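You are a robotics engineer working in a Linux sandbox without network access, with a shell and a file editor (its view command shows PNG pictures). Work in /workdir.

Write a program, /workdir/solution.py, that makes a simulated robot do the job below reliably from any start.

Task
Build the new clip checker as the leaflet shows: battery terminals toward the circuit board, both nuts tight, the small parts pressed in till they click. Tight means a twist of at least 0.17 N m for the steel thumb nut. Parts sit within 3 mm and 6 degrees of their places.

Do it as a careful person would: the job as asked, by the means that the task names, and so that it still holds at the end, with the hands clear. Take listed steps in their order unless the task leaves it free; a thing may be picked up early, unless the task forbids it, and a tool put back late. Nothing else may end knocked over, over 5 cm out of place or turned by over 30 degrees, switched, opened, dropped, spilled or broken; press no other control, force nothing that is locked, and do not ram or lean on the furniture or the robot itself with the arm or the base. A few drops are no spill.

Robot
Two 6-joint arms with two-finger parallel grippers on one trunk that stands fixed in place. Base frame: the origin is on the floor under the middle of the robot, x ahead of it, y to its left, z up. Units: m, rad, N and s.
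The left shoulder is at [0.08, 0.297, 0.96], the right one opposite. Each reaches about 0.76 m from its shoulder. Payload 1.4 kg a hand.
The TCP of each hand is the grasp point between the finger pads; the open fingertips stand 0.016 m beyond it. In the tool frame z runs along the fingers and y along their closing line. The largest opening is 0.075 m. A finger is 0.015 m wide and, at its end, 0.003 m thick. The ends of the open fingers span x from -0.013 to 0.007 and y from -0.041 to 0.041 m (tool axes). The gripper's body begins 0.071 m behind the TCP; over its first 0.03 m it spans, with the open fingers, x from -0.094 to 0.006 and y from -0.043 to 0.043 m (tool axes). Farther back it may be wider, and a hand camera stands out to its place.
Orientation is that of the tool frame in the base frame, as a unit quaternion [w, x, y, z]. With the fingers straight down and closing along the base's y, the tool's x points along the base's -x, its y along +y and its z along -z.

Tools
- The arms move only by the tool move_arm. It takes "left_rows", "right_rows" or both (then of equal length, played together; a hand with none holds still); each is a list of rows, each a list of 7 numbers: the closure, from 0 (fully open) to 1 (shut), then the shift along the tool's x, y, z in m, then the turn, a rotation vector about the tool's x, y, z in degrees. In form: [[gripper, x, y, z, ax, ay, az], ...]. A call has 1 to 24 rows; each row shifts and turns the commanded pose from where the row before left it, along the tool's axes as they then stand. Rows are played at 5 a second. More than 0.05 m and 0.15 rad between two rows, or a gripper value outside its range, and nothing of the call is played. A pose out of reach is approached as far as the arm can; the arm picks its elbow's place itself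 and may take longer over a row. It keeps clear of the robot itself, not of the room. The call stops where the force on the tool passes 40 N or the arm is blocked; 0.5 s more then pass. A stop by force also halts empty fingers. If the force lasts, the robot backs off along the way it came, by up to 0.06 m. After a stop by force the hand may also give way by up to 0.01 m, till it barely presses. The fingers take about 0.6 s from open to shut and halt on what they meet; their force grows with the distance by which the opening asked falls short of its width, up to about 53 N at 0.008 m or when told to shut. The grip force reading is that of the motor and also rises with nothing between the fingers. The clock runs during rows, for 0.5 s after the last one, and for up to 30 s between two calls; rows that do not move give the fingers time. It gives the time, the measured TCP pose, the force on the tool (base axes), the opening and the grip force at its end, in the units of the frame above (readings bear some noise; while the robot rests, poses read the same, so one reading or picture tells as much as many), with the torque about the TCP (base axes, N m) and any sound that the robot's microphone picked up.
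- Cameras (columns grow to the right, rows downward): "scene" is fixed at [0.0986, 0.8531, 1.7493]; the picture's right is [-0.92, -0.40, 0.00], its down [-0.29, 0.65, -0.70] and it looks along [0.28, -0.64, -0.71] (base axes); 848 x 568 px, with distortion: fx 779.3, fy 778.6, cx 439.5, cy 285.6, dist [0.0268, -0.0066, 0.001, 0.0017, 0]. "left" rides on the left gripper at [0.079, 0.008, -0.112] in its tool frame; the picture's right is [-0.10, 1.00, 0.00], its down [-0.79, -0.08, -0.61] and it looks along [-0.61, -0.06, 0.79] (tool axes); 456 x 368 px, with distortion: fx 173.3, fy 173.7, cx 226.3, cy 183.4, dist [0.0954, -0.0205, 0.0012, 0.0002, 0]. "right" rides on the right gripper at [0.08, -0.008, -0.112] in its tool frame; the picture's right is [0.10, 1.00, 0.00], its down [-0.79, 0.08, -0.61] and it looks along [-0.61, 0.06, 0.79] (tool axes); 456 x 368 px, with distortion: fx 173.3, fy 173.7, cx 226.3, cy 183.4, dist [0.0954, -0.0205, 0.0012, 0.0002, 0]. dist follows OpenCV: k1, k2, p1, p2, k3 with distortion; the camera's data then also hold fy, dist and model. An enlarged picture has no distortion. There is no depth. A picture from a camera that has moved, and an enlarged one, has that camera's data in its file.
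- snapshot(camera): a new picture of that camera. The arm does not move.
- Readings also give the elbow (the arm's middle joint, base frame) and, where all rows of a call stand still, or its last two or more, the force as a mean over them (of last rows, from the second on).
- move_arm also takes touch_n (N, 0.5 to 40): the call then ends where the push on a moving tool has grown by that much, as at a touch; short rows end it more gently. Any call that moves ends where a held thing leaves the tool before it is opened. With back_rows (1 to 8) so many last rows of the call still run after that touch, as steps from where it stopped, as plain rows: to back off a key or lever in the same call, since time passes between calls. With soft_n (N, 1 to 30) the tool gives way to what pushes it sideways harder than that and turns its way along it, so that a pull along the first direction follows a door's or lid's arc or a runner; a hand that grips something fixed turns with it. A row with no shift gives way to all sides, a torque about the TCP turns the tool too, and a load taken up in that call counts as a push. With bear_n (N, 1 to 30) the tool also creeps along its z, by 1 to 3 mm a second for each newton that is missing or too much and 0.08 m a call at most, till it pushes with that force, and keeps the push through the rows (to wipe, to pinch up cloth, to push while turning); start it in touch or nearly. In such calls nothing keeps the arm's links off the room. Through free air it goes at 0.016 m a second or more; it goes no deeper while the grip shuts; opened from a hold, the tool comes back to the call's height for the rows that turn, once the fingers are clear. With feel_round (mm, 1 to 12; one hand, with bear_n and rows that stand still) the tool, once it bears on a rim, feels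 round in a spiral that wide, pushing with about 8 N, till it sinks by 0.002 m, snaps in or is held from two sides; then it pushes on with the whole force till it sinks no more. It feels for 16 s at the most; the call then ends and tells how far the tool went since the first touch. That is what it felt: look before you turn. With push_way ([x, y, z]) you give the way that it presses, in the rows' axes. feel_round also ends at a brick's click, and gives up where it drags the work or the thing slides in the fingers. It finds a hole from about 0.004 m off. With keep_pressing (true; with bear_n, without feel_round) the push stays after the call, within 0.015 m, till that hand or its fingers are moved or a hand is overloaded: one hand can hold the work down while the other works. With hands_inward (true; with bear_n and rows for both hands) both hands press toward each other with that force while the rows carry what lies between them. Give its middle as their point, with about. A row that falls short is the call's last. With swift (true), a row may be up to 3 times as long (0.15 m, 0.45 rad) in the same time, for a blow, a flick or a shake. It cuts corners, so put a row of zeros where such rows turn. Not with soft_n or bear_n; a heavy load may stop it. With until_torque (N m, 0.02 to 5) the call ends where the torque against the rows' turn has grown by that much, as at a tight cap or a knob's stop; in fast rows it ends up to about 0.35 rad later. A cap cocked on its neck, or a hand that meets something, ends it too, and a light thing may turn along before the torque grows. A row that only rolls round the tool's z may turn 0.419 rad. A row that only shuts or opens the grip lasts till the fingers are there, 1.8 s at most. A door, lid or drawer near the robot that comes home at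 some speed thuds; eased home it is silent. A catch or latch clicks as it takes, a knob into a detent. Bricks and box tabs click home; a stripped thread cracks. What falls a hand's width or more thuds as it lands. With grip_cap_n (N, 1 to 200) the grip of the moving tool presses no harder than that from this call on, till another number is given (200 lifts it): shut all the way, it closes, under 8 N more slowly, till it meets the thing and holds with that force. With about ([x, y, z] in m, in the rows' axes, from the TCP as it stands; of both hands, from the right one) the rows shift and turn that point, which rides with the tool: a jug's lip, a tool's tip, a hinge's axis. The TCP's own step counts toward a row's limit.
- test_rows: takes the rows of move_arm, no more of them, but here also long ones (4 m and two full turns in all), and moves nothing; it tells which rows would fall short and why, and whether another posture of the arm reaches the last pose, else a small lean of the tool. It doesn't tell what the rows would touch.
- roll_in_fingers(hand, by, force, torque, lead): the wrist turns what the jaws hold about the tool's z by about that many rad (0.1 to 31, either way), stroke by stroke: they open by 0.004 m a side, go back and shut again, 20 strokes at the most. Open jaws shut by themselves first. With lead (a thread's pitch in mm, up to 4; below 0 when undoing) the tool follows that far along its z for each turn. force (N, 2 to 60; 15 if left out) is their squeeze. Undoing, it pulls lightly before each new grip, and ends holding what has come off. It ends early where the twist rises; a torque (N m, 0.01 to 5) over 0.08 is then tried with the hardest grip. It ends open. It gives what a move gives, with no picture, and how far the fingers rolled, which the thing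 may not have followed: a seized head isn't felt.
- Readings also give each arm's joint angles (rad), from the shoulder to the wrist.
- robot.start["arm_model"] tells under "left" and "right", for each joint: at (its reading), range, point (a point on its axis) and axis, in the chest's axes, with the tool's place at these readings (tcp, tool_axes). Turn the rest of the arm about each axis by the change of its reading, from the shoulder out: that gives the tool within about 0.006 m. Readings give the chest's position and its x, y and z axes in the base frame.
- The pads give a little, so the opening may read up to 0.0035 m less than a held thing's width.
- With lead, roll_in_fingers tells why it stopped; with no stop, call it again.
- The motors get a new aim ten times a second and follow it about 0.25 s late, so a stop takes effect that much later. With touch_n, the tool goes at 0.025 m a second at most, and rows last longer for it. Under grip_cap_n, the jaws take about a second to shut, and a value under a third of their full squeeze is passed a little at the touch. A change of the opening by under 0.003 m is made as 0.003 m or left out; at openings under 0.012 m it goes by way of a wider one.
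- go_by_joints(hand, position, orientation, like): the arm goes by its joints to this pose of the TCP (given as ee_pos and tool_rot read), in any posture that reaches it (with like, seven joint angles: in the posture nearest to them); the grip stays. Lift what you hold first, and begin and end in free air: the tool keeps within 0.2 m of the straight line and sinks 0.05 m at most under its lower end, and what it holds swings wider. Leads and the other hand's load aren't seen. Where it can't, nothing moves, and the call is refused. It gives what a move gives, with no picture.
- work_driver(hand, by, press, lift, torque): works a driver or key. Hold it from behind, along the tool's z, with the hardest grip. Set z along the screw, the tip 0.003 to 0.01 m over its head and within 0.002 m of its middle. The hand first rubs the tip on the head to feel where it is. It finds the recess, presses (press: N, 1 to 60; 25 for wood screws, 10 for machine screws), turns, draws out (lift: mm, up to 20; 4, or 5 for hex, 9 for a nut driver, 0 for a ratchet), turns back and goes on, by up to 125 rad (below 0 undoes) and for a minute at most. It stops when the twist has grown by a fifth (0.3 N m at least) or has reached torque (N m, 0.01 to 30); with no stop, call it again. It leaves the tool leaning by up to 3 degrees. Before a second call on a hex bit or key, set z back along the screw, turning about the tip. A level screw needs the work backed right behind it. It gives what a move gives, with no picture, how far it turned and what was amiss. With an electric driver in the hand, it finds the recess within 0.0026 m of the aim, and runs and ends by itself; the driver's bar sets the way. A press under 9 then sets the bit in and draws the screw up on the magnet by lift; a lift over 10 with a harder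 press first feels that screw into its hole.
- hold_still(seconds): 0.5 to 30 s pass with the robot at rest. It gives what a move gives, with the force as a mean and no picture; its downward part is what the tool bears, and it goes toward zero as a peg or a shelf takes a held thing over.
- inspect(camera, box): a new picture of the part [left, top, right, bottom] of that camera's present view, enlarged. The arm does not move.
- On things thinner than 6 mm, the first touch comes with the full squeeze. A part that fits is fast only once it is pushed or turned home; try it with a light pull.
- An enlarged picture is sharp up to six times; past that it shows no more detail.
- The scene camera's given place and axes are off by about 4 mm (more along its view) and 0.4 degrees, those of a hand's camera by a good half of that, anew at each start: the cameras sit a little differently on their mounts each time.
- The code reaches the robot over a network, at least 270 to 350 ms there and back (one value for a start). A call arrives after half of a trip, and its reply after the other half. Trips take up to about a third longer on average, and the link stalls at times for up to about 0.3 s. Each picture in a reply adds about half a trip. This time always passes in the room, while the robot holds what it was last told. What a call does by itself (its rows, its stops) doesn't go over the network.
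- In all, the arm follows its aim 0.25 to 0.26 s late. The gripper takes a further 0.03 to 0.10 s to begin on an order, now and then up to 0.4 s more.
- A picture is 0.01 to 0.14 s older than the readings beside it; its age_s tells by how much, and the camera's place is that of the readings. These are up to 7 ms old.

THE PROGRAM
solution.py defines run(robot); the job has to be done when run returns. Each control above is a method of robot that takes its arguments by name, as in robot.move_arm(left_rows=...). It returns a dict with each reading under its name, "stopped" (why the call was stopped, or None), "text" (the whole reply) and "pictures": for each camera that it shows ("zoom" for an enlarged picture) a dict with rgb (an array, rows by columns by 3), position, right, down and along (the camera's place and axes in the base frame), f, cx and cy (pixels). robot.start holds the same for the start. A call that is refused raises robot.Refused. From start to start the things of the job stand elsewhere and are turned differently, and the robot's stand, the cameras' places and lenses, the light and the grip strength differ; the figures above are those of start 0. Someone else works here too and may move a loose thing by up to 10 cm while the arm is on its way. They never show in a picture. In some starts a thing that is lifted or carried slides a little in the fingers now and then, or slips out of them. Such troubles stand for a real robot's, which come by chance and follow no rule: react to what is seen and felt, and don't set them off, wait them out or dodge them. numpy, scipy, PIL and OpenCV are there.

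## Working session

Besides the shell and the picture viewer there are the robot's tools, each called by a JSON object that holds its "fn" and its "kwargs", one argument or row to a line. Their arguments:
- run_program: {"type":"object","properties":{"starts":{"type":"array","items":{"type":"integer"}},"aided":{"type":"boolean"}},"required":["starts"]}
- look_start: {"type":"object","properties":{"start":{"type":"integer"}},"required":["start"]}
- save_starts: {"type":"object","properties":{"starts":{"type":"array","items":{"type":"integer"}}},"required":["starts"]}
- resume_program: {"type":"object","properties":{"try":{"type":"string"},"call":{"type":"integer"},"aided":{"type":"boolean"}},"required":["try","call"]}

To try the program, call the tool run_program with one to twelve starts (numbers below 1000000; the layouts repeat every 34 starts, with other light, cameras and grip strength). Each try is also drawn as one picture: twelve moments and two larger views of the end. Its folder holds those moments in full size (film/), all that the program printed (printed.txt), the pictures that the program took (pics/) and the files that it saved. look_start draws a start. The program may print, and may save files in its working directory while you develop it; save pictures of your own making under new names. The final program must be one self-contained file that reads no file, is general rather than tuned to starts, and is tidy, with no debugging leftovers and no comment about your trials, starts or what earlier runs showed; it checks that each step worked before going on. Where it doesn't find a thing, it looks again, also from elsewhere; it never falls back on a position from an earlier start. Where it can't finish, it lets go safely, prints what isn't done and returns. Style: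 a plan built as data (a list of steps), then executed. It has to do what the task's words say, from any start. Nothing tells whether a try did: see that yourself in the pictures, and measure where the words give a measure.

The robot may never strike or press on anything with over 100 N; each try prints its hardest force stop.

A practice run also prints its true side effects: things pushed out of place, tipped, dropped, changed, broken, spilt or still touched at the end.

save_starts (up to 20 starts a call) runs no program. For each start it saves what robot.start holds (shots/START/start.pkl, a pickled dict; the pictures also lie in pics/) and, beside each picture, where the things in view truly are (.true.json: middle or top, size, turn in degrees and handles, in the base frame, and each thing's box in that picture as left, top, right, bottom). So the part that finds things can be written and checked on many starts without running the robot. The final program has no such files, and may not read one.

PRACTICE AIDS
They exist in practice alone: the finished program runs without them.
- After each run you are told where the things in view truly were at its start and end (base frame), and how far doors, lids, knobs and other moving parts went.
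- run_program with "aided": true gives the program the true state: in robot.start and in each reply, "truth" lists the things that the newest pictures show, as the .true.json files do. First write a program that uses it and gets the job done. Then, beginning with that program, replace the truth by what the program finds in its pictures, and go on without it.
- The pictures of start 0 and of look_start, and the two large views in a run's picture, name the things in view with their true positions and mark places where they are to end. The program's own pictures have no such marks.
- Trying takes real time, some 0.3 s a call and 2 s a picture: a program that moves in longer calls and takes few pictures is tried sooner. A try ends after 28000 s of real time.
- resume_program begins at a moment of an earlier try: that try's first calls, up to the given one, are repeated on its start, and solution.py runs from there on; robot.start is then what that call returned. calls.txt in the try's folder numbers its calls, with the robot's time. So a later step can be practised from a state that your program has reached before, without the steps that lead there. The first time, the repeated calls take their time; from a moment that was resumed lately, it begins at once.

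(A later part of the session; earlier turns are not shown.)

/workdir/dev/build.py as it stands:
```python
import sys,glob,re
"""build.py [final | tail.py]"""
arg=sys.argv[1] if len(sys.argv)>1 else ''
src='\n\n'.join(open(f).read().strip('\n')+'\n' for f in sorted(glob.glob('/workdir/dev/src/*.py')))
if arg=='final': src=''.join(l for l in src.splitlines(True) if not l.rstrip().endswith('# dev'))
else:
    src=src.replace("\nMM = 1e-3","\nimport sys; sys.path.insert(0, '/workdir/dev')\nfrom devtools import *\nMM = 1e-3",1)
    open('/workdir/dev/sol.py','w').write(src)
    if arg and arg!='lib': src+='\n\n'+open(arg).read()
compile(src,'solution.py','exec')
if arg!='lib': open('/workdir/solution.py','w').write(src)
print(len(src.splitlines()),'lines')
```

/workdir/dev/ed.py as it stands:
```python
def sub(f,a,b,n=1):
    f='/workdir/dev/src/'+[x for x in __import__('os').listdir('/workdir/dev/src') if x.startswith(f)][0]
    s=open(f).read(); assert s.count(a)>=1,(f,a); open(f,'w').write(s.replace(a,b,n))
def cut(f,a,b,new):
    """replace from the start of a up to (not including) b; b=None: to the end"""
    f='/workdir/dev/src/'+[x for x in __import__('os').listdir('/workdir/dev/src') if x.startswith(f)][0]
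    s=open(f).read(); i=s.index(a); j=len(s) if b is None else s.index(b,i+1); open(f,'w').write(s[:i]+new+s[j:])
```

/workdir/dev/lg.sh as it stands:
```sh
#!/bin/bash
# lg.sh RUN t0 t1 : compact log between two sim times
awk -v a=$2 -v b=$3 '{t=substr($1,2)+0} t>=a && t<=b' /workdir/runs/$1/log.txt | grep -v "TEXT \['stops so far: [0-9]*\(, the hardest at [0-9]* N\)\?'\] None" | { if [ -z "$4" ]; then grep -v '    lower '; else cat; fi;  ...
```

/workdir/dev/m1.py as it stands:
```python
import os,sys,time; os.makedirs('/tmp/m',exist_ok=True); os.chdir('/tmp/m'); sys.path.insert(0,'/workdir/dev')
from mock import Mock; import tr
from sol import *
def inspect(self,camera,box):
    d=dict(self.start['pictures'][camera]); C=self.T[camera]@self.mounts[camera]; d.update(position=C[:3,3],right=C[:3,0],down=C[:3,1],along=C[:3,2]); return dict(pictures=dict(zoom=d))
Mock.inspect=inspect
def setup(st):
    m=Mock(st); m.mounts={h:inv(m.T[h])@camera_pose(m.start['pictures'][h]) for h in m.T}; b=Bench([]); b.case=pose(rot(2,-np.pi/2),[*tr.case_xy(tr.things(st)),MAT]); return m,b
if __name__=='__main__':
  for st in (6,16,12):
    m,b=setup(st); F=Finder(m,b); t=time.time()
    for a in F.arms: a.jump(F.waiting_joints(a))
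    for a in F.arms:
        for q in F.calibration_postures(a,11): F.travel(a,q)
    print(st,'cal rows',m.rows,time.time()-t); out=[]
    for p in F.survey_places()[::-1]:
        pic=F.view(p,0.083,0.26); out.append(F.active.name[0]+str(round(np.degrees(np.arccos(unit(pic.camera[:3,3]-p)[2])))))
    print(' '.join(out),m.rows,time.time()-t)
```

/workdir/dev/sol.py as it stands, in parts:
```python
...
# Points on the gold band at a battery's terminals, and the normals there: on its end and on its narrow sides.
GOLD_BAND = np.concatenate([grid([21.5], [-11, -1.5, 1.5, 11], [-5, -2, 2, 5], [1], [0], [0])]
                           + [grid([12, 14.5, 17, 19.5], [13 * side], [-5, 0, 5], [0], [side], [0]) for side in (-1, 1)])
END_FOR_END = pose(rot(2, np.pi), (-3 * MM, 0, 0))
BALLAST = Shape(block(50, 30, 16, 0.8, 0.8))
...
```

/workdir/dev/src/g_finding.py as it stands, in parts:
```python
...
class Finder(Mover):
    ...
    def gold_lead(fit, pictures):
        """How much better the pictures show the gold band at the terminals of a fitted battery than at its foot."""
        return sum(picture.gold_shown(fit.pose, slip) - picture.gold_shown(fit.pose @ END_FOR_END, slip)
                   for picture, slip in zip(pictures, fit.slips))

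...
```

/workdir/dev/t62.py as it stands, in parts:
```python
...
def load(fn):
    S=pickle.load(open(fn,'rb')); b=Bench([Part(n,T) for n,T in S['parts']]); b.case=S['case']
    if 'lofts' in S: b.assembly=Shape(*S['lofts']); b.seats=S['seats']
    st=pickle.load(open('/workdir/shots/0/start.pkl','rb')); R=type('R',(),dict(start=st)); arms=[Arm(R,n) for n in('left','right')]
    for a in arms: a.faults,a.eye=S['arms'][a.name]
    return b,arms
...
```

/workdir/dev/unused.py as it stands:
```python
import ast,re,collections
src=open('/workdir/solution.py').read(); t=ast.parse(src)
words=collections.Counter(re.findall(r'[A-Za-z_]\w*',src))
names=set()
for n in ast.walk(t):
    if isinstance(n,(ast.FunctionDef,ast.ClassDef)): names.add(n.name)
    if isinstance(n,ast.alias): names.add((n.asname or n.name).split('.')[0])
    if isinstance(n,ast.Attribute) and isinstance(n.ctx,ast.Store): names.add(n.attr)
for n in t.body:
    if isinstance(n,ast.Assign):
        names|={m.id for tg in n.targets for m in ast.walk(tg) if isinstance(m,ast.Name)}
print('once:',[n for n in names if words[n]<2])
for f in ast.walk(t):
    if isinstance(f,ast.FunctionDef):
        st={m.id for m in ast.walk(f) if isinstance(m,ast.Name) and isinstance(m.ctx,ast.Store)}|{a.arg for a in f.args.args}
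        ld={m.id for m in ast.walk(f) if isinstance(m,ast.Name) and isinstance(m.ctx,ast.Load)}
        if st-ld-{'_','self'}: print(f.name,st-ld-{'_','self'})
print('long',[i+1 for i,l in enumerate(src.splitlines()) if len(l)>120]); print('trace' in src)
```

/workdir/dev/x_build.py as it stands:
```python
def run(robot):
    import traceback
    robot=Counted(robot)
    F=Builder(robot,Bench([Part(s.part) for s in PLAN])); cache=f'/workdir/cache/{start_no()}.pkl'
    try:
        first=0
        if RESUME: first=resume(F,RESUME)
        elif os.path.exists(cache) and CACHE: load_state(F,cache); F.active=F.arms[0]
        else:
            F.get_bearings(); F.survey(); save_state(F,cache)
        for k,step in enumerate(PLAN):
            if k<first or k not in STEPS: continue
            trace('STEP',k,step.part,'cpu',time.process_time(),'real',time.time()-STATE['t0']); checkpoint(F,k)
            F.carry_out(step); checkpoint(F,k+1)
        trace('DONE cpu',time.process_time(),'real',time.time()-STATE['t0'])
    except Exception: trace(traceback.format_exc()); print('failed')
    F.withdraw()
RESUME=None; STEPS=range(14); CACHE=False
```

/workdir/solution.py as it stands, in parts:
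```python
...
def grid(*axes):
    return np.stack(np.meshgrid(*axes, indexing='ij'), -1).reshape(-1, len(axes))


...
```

```bash
cd /workdir; W=170 dev/lg.sh 037_start19 3490 3640 | cut -c1-170; echo; sed -n 70,92p runs/037_start17/log.txt | cut -c1-200; echo;  W=170 dev/lg.sh 037_start17 3560 4200 | grep -v "case \[" | cut -c1-150
```

```text
[3502s] lowered 1.9506 miss [-0.46 0.71 1.95]
[3505s] press 8 [-0.96 2.04 -1.33] [0.79 0.97 0.32] F [-1.1 0.4 6.4] lag [-0. 0.03 0.07 0.01 -0. -0. ]
[3506s] press 12 [-1.5 1.27 -2.29] [0.68 0.67 0.23] F [ 0.8 -0.4 13.1] lag [-0. 0.07 0.07 0.03 -0. -0. ]
[3508s] TEXT ['heard: snap'] None
[3508s] press 16 [-2.31 1.5 -3.63] [0.88 0.81 0.22] F [-4.4 4.6 16.4] lag [-0. 0.09 0.08 0.05 -0. -0. ]
[3514s] STEP 13 orange lens cpu 407.0165 real 5581.3171
[3514s] TROUBLE there is no way to bring the orange lens to its place
[3620s] lead orange lens 0.65 [322.79 23.53 758.8 ]
[3632s] fit228 orange lens [291, 292] share 0.61 len 94 at [322.3 19.8 760.2] tilt 89.9 lead orange lens ways [38.46 20.37] rivals {}
[3632s] missing []
[3632s] ROUTE orange lens left cost 17.8164 [2.19 2.33 inf 0. ] direct False lean 39.9999 o3 tip [ 1.41 0. -1.48]

[661s c245]     lower [0.18 0.88 1.24] lag 2.5923 F [-4.1  2.1  0.7]
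[662s c246]     lower [-0.59 -0.68  0.73] lag 3.5518 F [-8.5  5.3  2.1]
[663s c247]     lower [-0.   -0.05  1.1 ] lag 5.349 F [-3.3  1.7  0.5]
[664s c248]     lower [0.12 0.01 0.33] lag 6.0732 F [-1.4  0.5  0.5]
[665s c249]     lower [-0.08  0.03 -0.6 ] lag 6.6206 F [-1.8  1.1  2. ]
[666s c250]     lower [ 0.11  0.5  -1.1 ] lag 7.5747 F [-3.6  2.3  2.4]
[666s c250]   lowered -1.0961 miss [ 0.11  0.5  -1.1 ]
[672s c254] fit28 case pics [88] share 0.50 len 2235 at [501.1  27.9 749.1] tilt 0.4 moved [-1.7   0.03 -0.62 -0.31  0.32 -0.11]
[686s c259] fit29 case pics [89] share 0.57 len 2133 at [502.5  30.  748. ] tilt 0.4 moved [-0.35  2.12 -1.73  0.32 -0.25 -0.23]
[686s c259] fit30 measure battery pics [88, 89] share 0.62 len 372 at [476.5  61.  762.1] tilt 0.9 off [ 1.   -0.45 -0.14 -0.51  0.8   0.05]
[686s c259] STEP 1 ballast cpu 138.6072 real 970.1961
[686s c259] ROUTE ballast left cost 9.6708 [6.32 0.44 2.92 0.  ] direct True lean 23.8958 opening 0.046 tip [-2.78  0.   -1.51]
[704s c265] TROUBLE go_by_joints was refused: it found no way there; nothing moved
[712s c269] lead ballast 0.65 [299.   -59.14 761.26]
[727s c275] fit31 ballast pics [91, 92] share 0.68 len 412 at [300.6 -55.1 756.9] tilt 24.1 lead ballast ways [196.59] rivals {}
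[727s c275] missing []
[727s c275] ROUTE ballast right cost 11.4431 [3.66 0.46 7.32 0.  ] direct True lean 41.8958 opening 0.046 tip [3.12 0.   0.53]
[744s c280] fit32 sight ballast pics [93] share 0.50 len 299 at [301.3 -50.5 757.5] tilt 24.8 moved [ 0.75  4.61  1.49  0.72 -0.7  -0.6 ]
[756s c287]   at grip: miss [-0.14 -0.76 -0.61 -0.26  0.09  0.13] F [-0.7 -0.2  0.4]
[758s c288]   shut: opening 29.4 of 30.0 moved [-0.44 -0.21 -0.81 -0.17  0.2  -0.08] grip force 49.5
[762s c290] fit33 held ballast pics [94] share 0.54 len 304 at [285.4 -51.9 783.5] tilt 22.6 moved [-0.96  0.05  0.09 -1.    0.29  0.02] opening 0.0294
[762s c290]   give True [528.97  61.61 764.99] tilt 8.0 lean 36.3016 opening 0.038 q [ 0.57  1.21  0.77  0.71  1.04 -0.88]
[778s c296] fit34 held ballast pics [95] share 0.36 len 294 at [524.4  60.  792.8] tilt 7.1 moved [-0.27  0.05  0.51  0.01 -0.35 -0.07] opening 0.0294

[3561s] fit235 held orange lens [283] share 0.47 len 68 at [541. 4. 809.7] tilt 0.3 moved [ 0.17 -0.09 0.21 -0.04 -0.3 0.01] o126
[3585s] lowered 4.3431 miss [ 0.35 -0.81 4.34]
[3588s] fit237 held orange lens [285] share 0.41 len 67 at [543.3 3.8 812.7] tilt 0.3 moved [-0.13 -0.02 -0.18 -0. 0.18 -0. ] o126
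[3603s] lowered 5.5136 miss [ 3. -1.26 5.51]
[3606s] fit239 held orange lens [287] share 0.44 len 67 at [543.7 5.1 811.1] tilt 0.2 moved [ 0.12 -0.05 0.21 0.03 -0.77 -0.02] o126
[3627s] lowered 3.3868 miss [-0.78 -0.12 3.39]
[3629s] fit241 held orange lens [289] share 0.40 len 67 at [544. 4.8 813.2] tilt 0.5 moved [-0.13 0.02 -0.14 0.02 0.08 -0.01] o126
[3649s] lowered 4.4462 miss [-0.47 -0.84 4.45]
[3651s] fit243 held orange lens [291] share 0.40 len 67 at [543.5 4.2 813. ] tilt 0.2 moved [ 0.05 0.04 -0.04 -0. -0.31 -0. ] o126
[3666s] lowered 5.6017 miss [ 0.18 -2.74 5.6 ]
[3669s] fit245 held orange lens [293] share 0.48 len 59 at [539.5 7.6 804.4] tilt 1.3 moved [0.45 0.04 0.23 0. 0.13 0. ] o126
[3692s] lowered 4.253 miss [ 0.08 -0.36 4.25]
[3735s] TROUBLE the orange lens does not go into its place
[3744s] lead orange lens 0.62 [400.97 194.5 756.53]
[3765s] fit247 orange lens [296, 297, 298, 299] share 0.60 len 85 at [398.6 192.2 757.6] tilt 0.3 lead orange lens ways [34.1 28.65] rivals {}
[3765s] missing []
[3765s] ROUTE orange lens left cost 5.7762 [0.59 1.87 3.32 0. ] direct True lean 27.9998 o3 tip [ 4. 0. -0.61]
[3771s] fit248 sight orange lens [300] share 0.68 len 78 at [399.7 190. 759.3] tilt 1.5 moved [ 1.17 -2.19 0.55 1.53 0.05 1.56]
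[3785s] at grip: miss [-0.22 -0.31 -0.1 0.1 0.08 -0.1 ] F [ 1.2 -0.4 0. ]
[3787s] shut: opening 12.6 of 14.0 moved [-0.21 -0.15 -0.34 0.09 0.03 -0.07] grip force 50.2
[3790s] fit249 held orange lens [301] share 0.59 len 67 at [400.7 190.1 791.9] tilt 3.2 moved [ 0.15 0.14 0.25 0.04 -1.35 -0.02] o126
[3790s] give True [542.72 5.66 801.7 ] tilt 0.0 lean 26.6478 o3 q [0.6 1.02 0.96 0.68 1.81 0.55]
[3799s] fit250 held orange lens [302] share 0.59 len 68 at [544.8 5.1 838.5] tilt 0.4 moved [ 0.08 -0.01 -0.14 0.01 -0.11 -0.01] o126
[3804s] fit252 held orange lens [304] share 0.57 len 67 at [541.9 3.9 809.4] tilt 0.7 moved [ 0.21 0.03 -0.2 -0.01 0.08 0. ] o126
[3813s] lowered 5.9611 miss [ 1.81 -0.06 5.96]
[3815s] fit254 held orange lens [306] share 0.59 len 68 at [542.9 3.8 808.9] tilt 0.5 moved [ 0.11 0.02 -0.2 0. 0.02 -0. ] o126
[3840s] lowered 6.0334 miss [3.09 0.65 6.03]
[3842s] fit256 held orange lens [308] share 0.57 len 67 at [544.5 2.9 814.2] tilt 0.1 moved [-0.09 -0.01 -0.02 0. -0.14 -0.01] o126
[3863s] lowered 4.1392 miss [-0.65 -0.49 4.14]
[3866s] fit258 held orange lens [310] share 0.57 len 67 at [544.6 3.4 813.9] tilt 0.2 moved [-0. -0. 0.06 0.01 -0.01 -0.01] o126
[3880s] lowered 5.146 miss [-0.34 -1.7 5.15]
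[3882s] fit260 held orange lens [312] share 0.59 len 67 at [545.8 3.2 817.9] tilt 0.5 moved [ 0.07 0. -0.1 0.01 -0.05 -0.01] o126
[3894s] lowered 5.7715 miss [ 2.04 -2.01 5.77]
[3897s] fit262 held orange lens [314] share 0.61 len 68 at [543.4 5.2 811.5] tilt 0.2 moved [ 0.08 0.01 -0.12 -0. -0.18 0. ] o126
[3911s] lowered 5.0395 miss [ 1.73 -1.22 5.04]
[3952s] TROUBLE the orange lens does not go into its place
[3959s] lead orange lens 0.62 [400.03 193.09 759.74]
[3979s] fit264 orange lens [317, 318, 319, 320] share 0.51 len 85 at [400.2 192.8 758.4] tilt 0.6 lead orange lens ways [26.32 30.71] rivals {}
[3979s] missing []
[3979s] ROUTE orange lens left cost 5.8463 [0.3 1.87 3.68 0. ] direct True lean 19.9997 o3 tip [-5.04 0. -0.83]
[3994s] fit265 sight orange lens [321] share 0.57 len 85 at [402.7 191.4 759.9] tilt 0.9 moved [ 2.75 -1.73 1.15 0.63 -0.63 -0.64]
[4000s] at grip: miss [ 0.07 -0.48 1.07 0.09 0.4 -0.13] F [0.2 0.2 0.5]
[4002s] shut: opening 12.6 of 14.0 moved [-0.02 -0.27 0.74 0.08 0.21 -0.14] grip force 50.2
[4005s] fit266 held orange lens [322] share 0.47 len 77 at [405. 190.8 794.9] tilt 0.9 moved [-0.09 0.23 -0.02 -0.01 -0.01 -0.01] o126
[4005s] give True [542.72 5.66 801.7 ] tilt 0.0 lean 20.0136 o22 q [0.39 1.08 0.92 0.92 1.23 1.99]
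[4020s] fit267 held orange lens [323] share 0.36 len 72 at [544.8 3.3 839.1] tilt 0.1 moved [ 0.05 -0.31 -0.07 -0.13 0.02 -0.04] o126
[4025s] fit269 held orange lens [325] share 0.47 len 76 at [545.8 2.6 811. ] tilt 2.8 moved [ 0.17 0.23 0.32 0.05 -2.67 0.03] o126
[4048s] lowered 3.9289 miss [ 1.64 -0.03 3.93]
[4051s] fit271 held orange lens [327] share 0.45 len 75 at [549.1 2.7 819.2] tilt 0.6 moved [ 0.02 -0.1 0.02 -0.03 0.19 -0.01] o126
[4071s] lowered 4.7912 miss [ 1.77 -1.13 4.79]
[4073s] fit273 held orange lens [329] share 0.48 len 75 at [547.3 2.8 815.6] tilt 0.4 moved [ 0.01 -0.01 0.06 0.02 -0.13 0.01] o126
[4096s] lowered 1.0587 miss [-1.49 -1.17 1.06]
[4117s] fit277 measure orange lens [331, 332] share 0.55 len 74 at [543. 5.7 801.7] tilt 1.6 off [-0.02 0.33 0.05 0.16 -1.57 -0. ]
[4157s] press 8 [ 1.09 3.59 -7.81] [ 0.06 -0.41 0.32] F [-6.3 -4.9 4.1] lag [-0. 0.04 0.03 0.09 -0. 0. ]
[4159s] press 12 [ 5.65 4.35 -20.01] [ 0.53 -1.08 0.01] F [4.5 2.7 6.4] lag [-0. 0.06 0.04 0.15 -0. -0. ]
[4185s] fit281 measure orange lens [334, 335] share 0.48 len 61 at [542.6 5.7 801. ] tilt 1.6 off [ 0.01 -0.49 -0.77 1.36 2.12 0.04]
```

```bash
cd /workdir/dev; sed -n '/^class Arm/,$p' src/d_*
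```

```text
class Arm:
    """One arm with its camera. It turns readings into true poses, and true poses into rows."""

    def __init__(self, robot, name):
        self.robot, self.name, self.side = robot, name, 1 if name == 'left' else -1
        self.read(robot.start)
        self.lens = robot.start['pictures'][name]
        self.eye = inv(forward(self.side, self.joints)) @ camera_pose(self.lens)
        self.faults = np.zeros(len(FAULTS))
        self.home, self.ordered, self.in_step = self.joints, self.joints, False
        self.closure, self.squeeze = 0.0, 200
        self.sounds, self.stops, self.white = [], 0, np.full(3, 128.0)

    def read(self, reply):
        """Takes the joints from a reply, and sharpens their rounded readings by the finer one of the tool's place."""
        q = np.delete(reply[self.name + '_joint angles'], 2)
        rates, miss = point_rates(self.side, q, (0, 0, 0)), reply[self.name + '_ee_pos'] - forward(self.side, q)[:3, 3]
        self.joints = q + rates @ np.linalg.solve(rates.T @ rates + 0.08 * np.eye(3), miss)
        self.opening = reply[self.name + '_gripper_width']
        self.force = np.array(reply.get(self.name + '_mean force', reply[self.name + '_force']))
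        self.moment = np.array(reply[self.name + '_moment'])

    def bent(self, q, lag, faults):
        """What the true joint angles have beyond the readings q, while the motors pull ahead by lag."""
        levers = point_rates(self.side, q, (-0.044, 0, -0.12))[..., 2]
        return faults[:6] - faults[6:12] * levers + faults[12:18] * np.tanh(lag / 0.002)

    def true_pose(self, q, lag=0.0, faults=None):
        faults = self.faults if faults is None else faults
        chain = forward(self.side, q + self.bent(q, lag, faults))
        return shift(*faults[18:21]) @ chain @ nudge(np.eye(4), faults[21:])

    def joints_for(self, T, rounds=2):
        """The readings at which the tool truly stands at T."""
        q = true = inverse(self.side, shift(*-self.faults[18:21]) @ T @ inv(nudge(np.eye(4), self.faults[21:])))
        for _ in range(rounds):
            q = true - self.bent(q, 0.0, self.faults)
        return q

    def rough_joints(self, T):
        return inverse(self.side, shift(*-self.faults[18:21]) @ T) - self.faults[:6]

    def leeway(self, T):
        """How far the joints stay from their limits at T, both as they are read and as they may truly be."""
        read = self.rough_joints(T)
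        true = inverse(self.side, T, REACH_RESERVE)
        return np.minimum(np.minimum(leeway(read), read[..., 2] - 0.37), leeway(true) + 0.04 * (true[..., 2] > LOW[2]))

    def lifted(self, tools, lift):
        """Joint angles for poses raised by lift; the tool leans outward where it would else be out of reach."""
        tools = shift(z=lift) @ tools
        for _ in range(20):
            q = inverse(self.side, tools, REACH_RESERVE + 3 * MM)
            short = (q[:, 2] < 0.45) | (q[:, 3] > HIGH[3] - 0.02)
            axis = rot(2, -self.side * q[:, 0])[..., 1]
            tools = nudge(tools, np.c_[0 * axis, -1.5 * DEG * axis] * short[:, None])
        return np.clip(self.joints_for(tools), LOW + 0.01, HIGH - 0.01)

    @property
    def pose(self):
        return self.true_pose(self.joints, self.ordered - self.joints)

    @property
    def astray(self):
        """Whether the arm is farther from where it was ordered than friction explains."""
        miss = offset(*forward(self.side, np.array([self.ordered, self.joints])))
        return norm(miss[:3]) > 8 * MM or norm(miss[3:]) > 3 * DEG

    @property
    def holding(self):
        """Whether something keeps the fingers farther apart than they are ordered to be."""
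        return self.opening - (1 - self.closure) * WIDEST > 3.5 * MM

    @property
    def snapped(self):
        """Whether a part was heard to snap in, and not to pop out again."""
        return [sound for sound in self.sounds if sound in ('snap', 'pop')][-1:] == ['snap']

    def call(self, control, **arguments):
        try:
            reply = getattr(self.robot, control)(**arguments)
        except self.robot.Refused as refusal:
            raise Trouble(f'{control} was refused: {refusal}') from refusal
        self.sounds += re.findall(r'\w+', ' '.join(re.findall('heard:(.*)', reply['text'])))
        return reply

    def jump(self, q):
        """Goes to joint angles through free air, which also tells for sure what the arm was last ordered."""
        T = forward(self.side, q)
        x, y, z, w = Rotation.from_matrix(T[:3, :3]).as_quat().tolist()
        reply = self.call('go_by_joints', hand=self.name, position=T[:3, 3].tolist(), orientation=[w, x, y, z],
                          like=np.insert(q, 2, 0).tolist())
        self.read(reply)
        self.ordered, self.in_step = (self.joints, False) if reply['stopped'] else (q, True)

    def play(self, path, closure=None, **options):
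        """Orders the joints along a path, one row or more for each of its points."""
        self.closure = self.closure if closure is None else closure
        points = [self.ordered]
        for q in np.clip(path, LOW - 0.02, HIGH + 0.02):
            for count in itertools.count(1):
                between = np.linspace(points[-1], q, count + 1)
                tools = forward(self.side, between)
                steps = norm(offset(tools[:-1], tools[1:]).reshape(-1, 2, 3), axis=2)
                if (steps <= (0.047, 0.142)).all():
                    break
            points += list(between[1:])
        tools = forward(self.side, np.array(points))
        steps = inv(tools[:-1]) @ tools[1:]
        rows = np.c_[np.full(len(steps), self.closure), steps[:, :3, 3], turn_of(steps) / DEG]
        for first in range(0, len(rows), 24):
            reply = self.call('move_arm', **{self.name + '_rows': rows[first:first + 24].tolist()},
                              grip_cap_n=self.squeeze, **options)
            self.read(reply)
            self.ordered = points[min(first + 24, len(rows))]
            trace_call(self, reply)  # dev
            gave_way = (self.ordered - self.joints)[1] > 0.9 * MOST_LAG and self.force[2] < 12
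            self.stops = self.stops + 1 if reply['stopped'] else 0
            if reply['stopped'] or gave_way:
                self.ordered, self.in_step = self.joints, False
                if self.stops > 6:
                    raise Hopeless(f'the {self.name} arm is stuck')
                raise Trouble(f'the {self.name} arm was stopped: {reply["stopped"] or "it gave way"}')

    def sweep(self, way):
        """Follows a way of joint angles at an even pace, in eased stretches."""
        tools = forward(self.side, way)
        steps = np.c_[norm(offset(tools[:-1], tools[1:]).reshape(-1, 2, 3), axis=2), abs(np.diff(way[:, 1:3], axis=0))]
        effort = np.r_[0, np.cumsum((steps / (0.045, 0.135, 0.05, 0.07)).max(1))]
        stops = np.linspace(0, effort[-1], int(effort[-1]) + 2)
        path = np.transpose([np.interp(stops, effort, column) for column in way.T])
        for first in range(0, len(path) - 1, 18):
            self.play(eased(np.r_[[self.ordered], path[first + 1:first + 19]]))

    def twist(self, path, torque):
        """Follows a path of joint angles till the torque against it has grown by so much. Tells whether it has."""
        try:
            self.play(eased(np.r_[[self.ordered], path]), until_torque=torque)
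        except Trouble as stop:
            if 'torque grew' not in str(stop):
                raise
            return True
        return False

    def open_to(self, opening):
        closure = float(np.clip(1 - opening / WIDEST, 0, 1))
        if abs(closure - self.closure) > 0.01:
            self.play([self.ordered] * 2, closure)

    def shut(self, squeeze):
        self.squeeze = squeeze
        self.play([self.ordered] * 5, 1.0)

    def glide(self, T, pace=8 * MM):
        """Moves the tool to T along a straight line, by so much a row."""
        now = self.pose
        way = offset(now, T)
        count = int(max(norm(way[:3]) / pace, norm(way[3:]) / (8 * pace))) + 1
        path = self.joints_for(nudge(now, np.linspace(0, 1, count + 1)[:, None] * way))
        path += self.joints - path[0]
        lag = DRAG * np.clip(np.diff(path, axis=0) * count / 0.004, -1, 1)
        self.play(eased(np.r_[[self.ordered], path[1:] + lag]))

    def correct(self, T, onward):
        """Orders half of the way that the tool still lacks to T, and all of the way from there to onward."""
        here, there, after = self.joints_for(np.array([self.pose, T, onward]))
        self.play([self.ordered + (there - here) / 2 + after - there])

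    def miss(self, T, point):
        """Where a point of the tool is, from where the pose T would put it."""
        return (self.pose - T)[:3] @ np.r_[point, 1]

    def settle(self, T, within, point=FINGERTIP * UP, tries=6):
        """Corrects what friction leaves over, till a point of the tool is where T puts it."""
        for _ in range(tries):
            if norm(self.miss(T, point) * (1, 1, 0.5)) > within:
                self.correct(T, T)

    def lower(self, T, beyond, point):
        """Lowers the tool in small steps till it meets something or is so far beyond T. Gives its height over T."""
        height = self.miss(T, point)[2]
        for _ in range(40):
            self.correct(shift(z=height) @ T, shift(z=height - 1.5 * MM) @ T)
            before, height = height, self.miss(T, point)[2]
            lag = (forward(self.side, self.joints) - forward(self.side, self.ordered))[2] @ np.r_[point, 1]
            trace('    lower', self.miss(T, point) * 1e3, 'lag', lag * 1e3, 'F', self.force)  # dev
            if height < -beyond or (lag > 7 * MM and before - height < 0.7 * MM):
                break
        return height

    def bear(self, force, T, point):
        """Pushes straight down with a point of the tool, which stays in line with the pose T.

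        More force than the shoulder holds for long is given for a moment only.
        """
        here, there = self.joints_for(np.array([self.pose, shift(z=self.miss(T, point)[2]) @ T]))
        rest, give = self.joints + there - here, -point_rates(self.side, self.joints, point)[:, 2] / STIFFNESS
        lasting = min(force, MOST_LAG / give[1])
        path = np.linspace(self.ordered, rest + lasting * give, 4)[1:]
        self.play(np.r_[path, [rest + force * give] * 2, path[-1:], path[-1:]] if force > lasting else path)

    def picture(self, point, radius):
        """An enlarged picture of what lies within radius of a point."""
        local = move(inv(self.pose @ self.eye), point)
        ray = local[:2] / local[2]
        spread = 1 + ray @ ray * (self.lens['dist'][0] + ray @ ray * self.lens['dist'][1])
        size = np.array(self.lens['rgb'].shape[1::-1])
        half = size * np.clip(self.lens['f'] * radius * norm(local) / local[2] ** 2 / size[1], 1 / 12, 1 / 2)
        middle = np.clip((self.lens['cx'], self.lens['cy']) + self.lens['f'] * ray * spread, half, size - half)
        box = np.r_[middle - half, middle + half].round().astype(int).tolist()
        shot = self.call('inspect', camera=self.name, box=box)['pictures']['zoom']
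        picture = Picture(shot['rgb'], shot['f'], (shot['cx'], shot['cy']), self.pose @ self.eye, self.white)
        trace_picture(self, picture)  # dev
        return picture

    def find_fingers(self):
        """Corrects the camera's mount by where it sees the open fingers."""
        picture = self.picture(self.pose[:3, 3], 0.05)
        shape, spread = fingers(self.opening), deviation(2.5, 0.2)
        fit = polish(shape, refine(shape, self.pose, [picture], spread), [picture], spread, spread / 2, 6, self.pose)
        trace_fit('fingers', shape, fit, [picture])  # dev
        if fit.share > 0.25:
            self.eye = inv(fit.pose) @ picture.camera

    def calibrate(self, sightings, case, anchored):
        """Fits the faults to sightings of the case (joints, lag, its pose in the camera). Gives the case's pose."""
        q, lag, seen = (np.array(column) for column in zip(*sightings))
        loose = deviation((50, 50, 0), (0, 0, 6)) * (not anchored)

        def misses(x):
            faults = x[6:] * FAULTS
            found = self.true_pose(q, lag, faults) @ self.eye @ seen
            miss = offset(found, nudge(case, x[:6] * loose)) / deviation(0.5, 0.15)
            return np.r_[(miss / (1 + (miss / 3) ** 2) ** 0.25).ravel(), x]

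        x = least_squares(misses, np.r_[np.zeros(6), self.faults / FAULTS], max_nfev=40).x
        self.faults = x[6:] * FAULTS
        self.residual = misses(x)[:6 * len(q)].reshape(-1, 6) * deviation(0.5, 0.15)  # dev
        return nudge(case, x[:6] * loose)
```

```bash
cd /workdir/dev; python3 build.py final; python3 unused.py; python3 build.py lib; (timeout 280 python3 m2.py 8 | tail -3) ; tail -1 x_build.py; python3 build.py x_build.py; cp -r src src_038
```

```text
2233 lines
once: ['run']
long [185]
True
2266 lines
RESUME=None; STEPS=range(14); CACHE=False
2286 lines
Traceback (most recent call last):
  File "/workdir/dev/m2.py", line 31, in <module>
    try: F.carry_out(step); out.append(f'{step.part[:6]} {m.rows-n}r {time.time()-t:.0f}s')
         ~~~~~~~~~~~^^^^^^
  File "/workdir/dev/sol.py", line 2191, in carry_out
    self.find_again(part, self.bench.case @ self.place_of(step))
    ~~~~~~~~~~~~~~~^^^^^^^^^^^^^^^^^^^^^^^^^^^^^^^^^^^^^^^^^^^^^
TypeError: Dry.find_again() takes 2 positional arguments but 3 were given
```

```bash
cd /workdir/dev; cat > e44.py <<'E'
from ed import *
cut('b_',"GOLD_BAND = np.concatenate(","END_FOR_END","""GOLD_BAND = np.concatenate([grid([21.5], [-11, -1.5, 1.5, 11], [-5, -2, 2, 5], [1], [0], [0])]
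                           + [grid([12, 14.5, 17, 19.5], [13 * y], [-5, 0, 5], [0], [y], [0]) for y in (-1, 1)])
""")
E
PYTHONPATH=. python3 e44.py; sed -i 's/def find_again(\([a-z]*\), *\([a-z]*\))/def find_again(\1,\2,goal=None)/' m2.py; grep -n "find_again" m2.py; python3 build.py final; python3 unused.py; python3 build.py lib; (timeout 400 python3 m2.py 8 | tail -3) ; python3 build.py x_build.py; rm -r src_038; cp -r src src_038; tail -2 ../solution.py
```

```text
14:    def find_again(s,part,goal=None): raise Hopeless('lost '+part.name)
2233 lines
once: ['run']
long []
True
2266 lines
8 batter 133r 1s | ballas 134r 1s | circui 136r 1s | buzzer 466r 22s | relay 133r 1s | panel 137r 1s | nut 351r 3s | nut 572r 14s | key to 133r 2s | rocker 152r 1s | nest 129r 1s | red lens FAIL lost red lens | green  477r 15s | orange 413r 16s
2286 lines
    F.withdraw()
RESUME=None; STEPS=range(14); CACHE=False
```

```bash
cd /workdir/dev; cat m2.py | cut -c1-220; grep -n "TROUBLE\|SHOVE" /tmp/m/log.txt | tail -5 | cut -c1-200
```

```text
"""dry run of all steps with stubbed vision: m2.py START.."""
import os,sys,time; sys.path.insert(0,'/workdir/dev')
from m1 import *
import sol,pickle; os.makedirs(f'/tmp/m/p{os.getpid()}',exist_ok=True); os.chdir(f'/tmp/m/p{os.getpid()}')
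class Dry(Builder):
    def spot_part(s,arm,part,expected): return expected
    def sight_held(s,part,grip): part.pose=grip.arm.pose@inv(grip.seat)
    def spot_case(s,*a): return Fit(s.bench.case,.5,1000,0,0)
    def measure(s,part,expected): part.pose=expected
    def pick(s,part,grip): s.robot.width=grip.width-1.5e-3; super().pick(part,grip)
    def screw_down(s,step,part): s.robot.width=0.0225; s.robot.strokes=0; return super().screw_down(step,part)
    def insert(s,step,part,grip,T): s.robot.snap=step.part!='rocker'; r=super().insert(step,part,grip,T); return r
    def push_home(s,part): s.robot.snap=True; s.robot.width=0; return super().push_home(part)
    def find_again(s,part,goal=None): raise Hopeless('lost '+part.name)
class M(Mock):
    width=0; snap=False; strokes=0
    def move_arm(s,**k):
        r=Mock.move_arm(s,**k); r['text']='heard: snap' if s.snap else ''; r['stopped']=None
        for h in ('left','right'): r[h+'_gripper_width']=max(r[h+'_gripper_width'],s.width)
        if 'until_torque' in k:
            s.strokes+=1
            if s.strokes>3: r['stopped']='the torque grew'
        return r
low=Arm.lower
Arm.lower=lambda s,T,beyond,point: low(s,T,0.0005,point)
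for st in map(int,sys.argv[1:]):
    open('log.txt','w'); m=M(st); m.mounts={h:inv(m.T[h])@camera_pose(m.start['pictures'][h]) for h in m.T}
    F=Dry(m,Bench([Part(s.part) for s in PLAN])); load_state(F,f'/workdir/dry/{st}.pkl'); F.active=F.arms[0]; out=[]
    for step in PLAN:
        t=time.time(); n=m.rows
        try: F.carry_out(step); out.append(f'{step.part[:6]} {m.rows-n}r {time.time()-t:.0f}s')
        except Hopeless as e:
            out.append(f'{step.part} FAIL {e}'); p=F.choose(step); F.bench.build_in(p,F.place_of(step))
    F.withdraw(); print(st,' | '.join(out),flush=True); os.rename('log.txt',f'/tmp/m/log{st}.txt')
```

```bash
grep -n "TROUBLE\|SHOVE\|ROUTE red" /tmp/m/log8.txt | tail -5 | cut -c1-200; cd /workdir; grep -n "ROUTE red\|TROUBLE\|SHOVE\|fit.* red lens pics" runs/036_start8/log.txt | cut -c1-200; python3 - <<'E'
import pickle,numpy as np
np.set_printoptions(precision=3,suppress=True)
S=pickle.load(open('/workdir/dry/8.pkl','rb')); print(S['case'][:3,3]); print([(n,T[:3,3],T[:3,2]) for n,T in S['parts'] if 'red' in n])
E
```

```text
33:[497s c178] fit16 red lens pics [72, 73] share 0.53 len 96 at [247.5 -68.6 752.2] tilt 91.3 lead red lens ways [31.   17.05] rivals {}
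540:[2474s c1228] ROUTE red lens left cost 22.5609 [0.78 1.85  inf 0.  ] direct False lean 9.9995 opening 0.03 tip [ 2.61  0.   -4.09]
541:[2487s c1232] fit166 sight red lens pics [218] share 0.58 len 98 at [246.4 -67.8 749.9] tilt 90.2 moved [-1.85  1.    2.87  2.32 -0.44 -0.06]
544:[2504s c1243] fit167 held red lens pics [219] share 0.54 len 63 at [246.6 -69.6 780.3] tilt 91.1 moved [ 0.68  0.05  0.47  0.01  0.84 -0.09] opening 0.0127
546:[2512s c1246] fit168 held red lens pics [220] share 0.66 len 62 at [327.2 217.7 788.6] tilt 90.2 moved [ 0.07 -0.02 -0.11  0.01  0.11 -0.03] opening 0.0127
557:[2531s c1261] fit169 sight red lens pics [221] share 0.65 len 96 at [328.2 214.7 758.4] tilt 90.3 moved [-0.66 -1.31  1.66  0.91  1.16  0.22]
558:[2531s c1261] ROUTE red lens left cost 13.8596 [2.19 2.33  inf 0.  ] direct False lean 40.0 opening 0.03 tip [ 1.41  0.   -1.48]
559:[2542s c1263] fit170 sight red lens pics [222] share 0.57 len 84 at [328.5 214.9 753.1] tilt 88.0 moved [-0.18 -0.62 -3.57  1.5  -1.38 -0.21]
562:[2560s c1275] fit171 held red lens pics [223] share 0.51 len 59 at [325.9 216.4 790.3] tilt 88.0 moved [-0.26  0.04 -0.46  0.01 -0.67 -0.02] opening 0.0125
564:[2575s c1280] fit172 held red lens pics [224] share 0.56 len 58 at [352.  289.8 794.3] tilt 0.5 moved [ 0.07 -0.   -0.18  0.02 -0.57 -0.02] opening 0.0125
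575:[2595s c1295] fit173 sight red lens pics [225] share 0.50 len 88 at [356.5 287.8 758. ] tilt 0.5 moved [ 0.41 -0.94 -0.69  0.23  0.46  0.11]
576:[2595s c1295] ROUTE red lens left cost 1.5533 [-0.    1.55  0.    0.  ] direct True lean 0.0 opening 0.03 tip [ 2.5  0.  -2.6]
577:[2606s c1299] fit174 sight red lens pics [226] share 0.62 len 83 at [356.2 287.8 758.4] tilt 1.5 moved [ 0.57 -0.48 -0.32 -0.79  1.27 -3.33]
580:[2622s c1309] fit175 held red lens pics [227] share 0.50 len 61 at [356.7 288.6 791.4] tilt 1.3 moved [-0.34  0.11 -0.33 -0.02 -0.29 -0.  ] opening 0.0125
582:[2630s c1312] fit176 held red lens pics [228] share 0.48 len 61 at [448.  104.7 838.4] tilt 1.1 moved [ 0.07  0.02 -0.12 -0.02  1.08  0.  ] opening 0.0125
584:[2635s c1315] fit178 held red lens pics [230] share 0.50 len 60 at [446.2 103.6 809.3] tilt 1.1 moved [ 0.04 -0.05 -0.04 -0.03  0.61  0.  ] opening 0.0125
[0.457 0.13  0.75 ]Traceback (most recent call last):
  File "<stdin>", line 3, in <module>
TypeError: 'NoneType' object is not subscriptable
```

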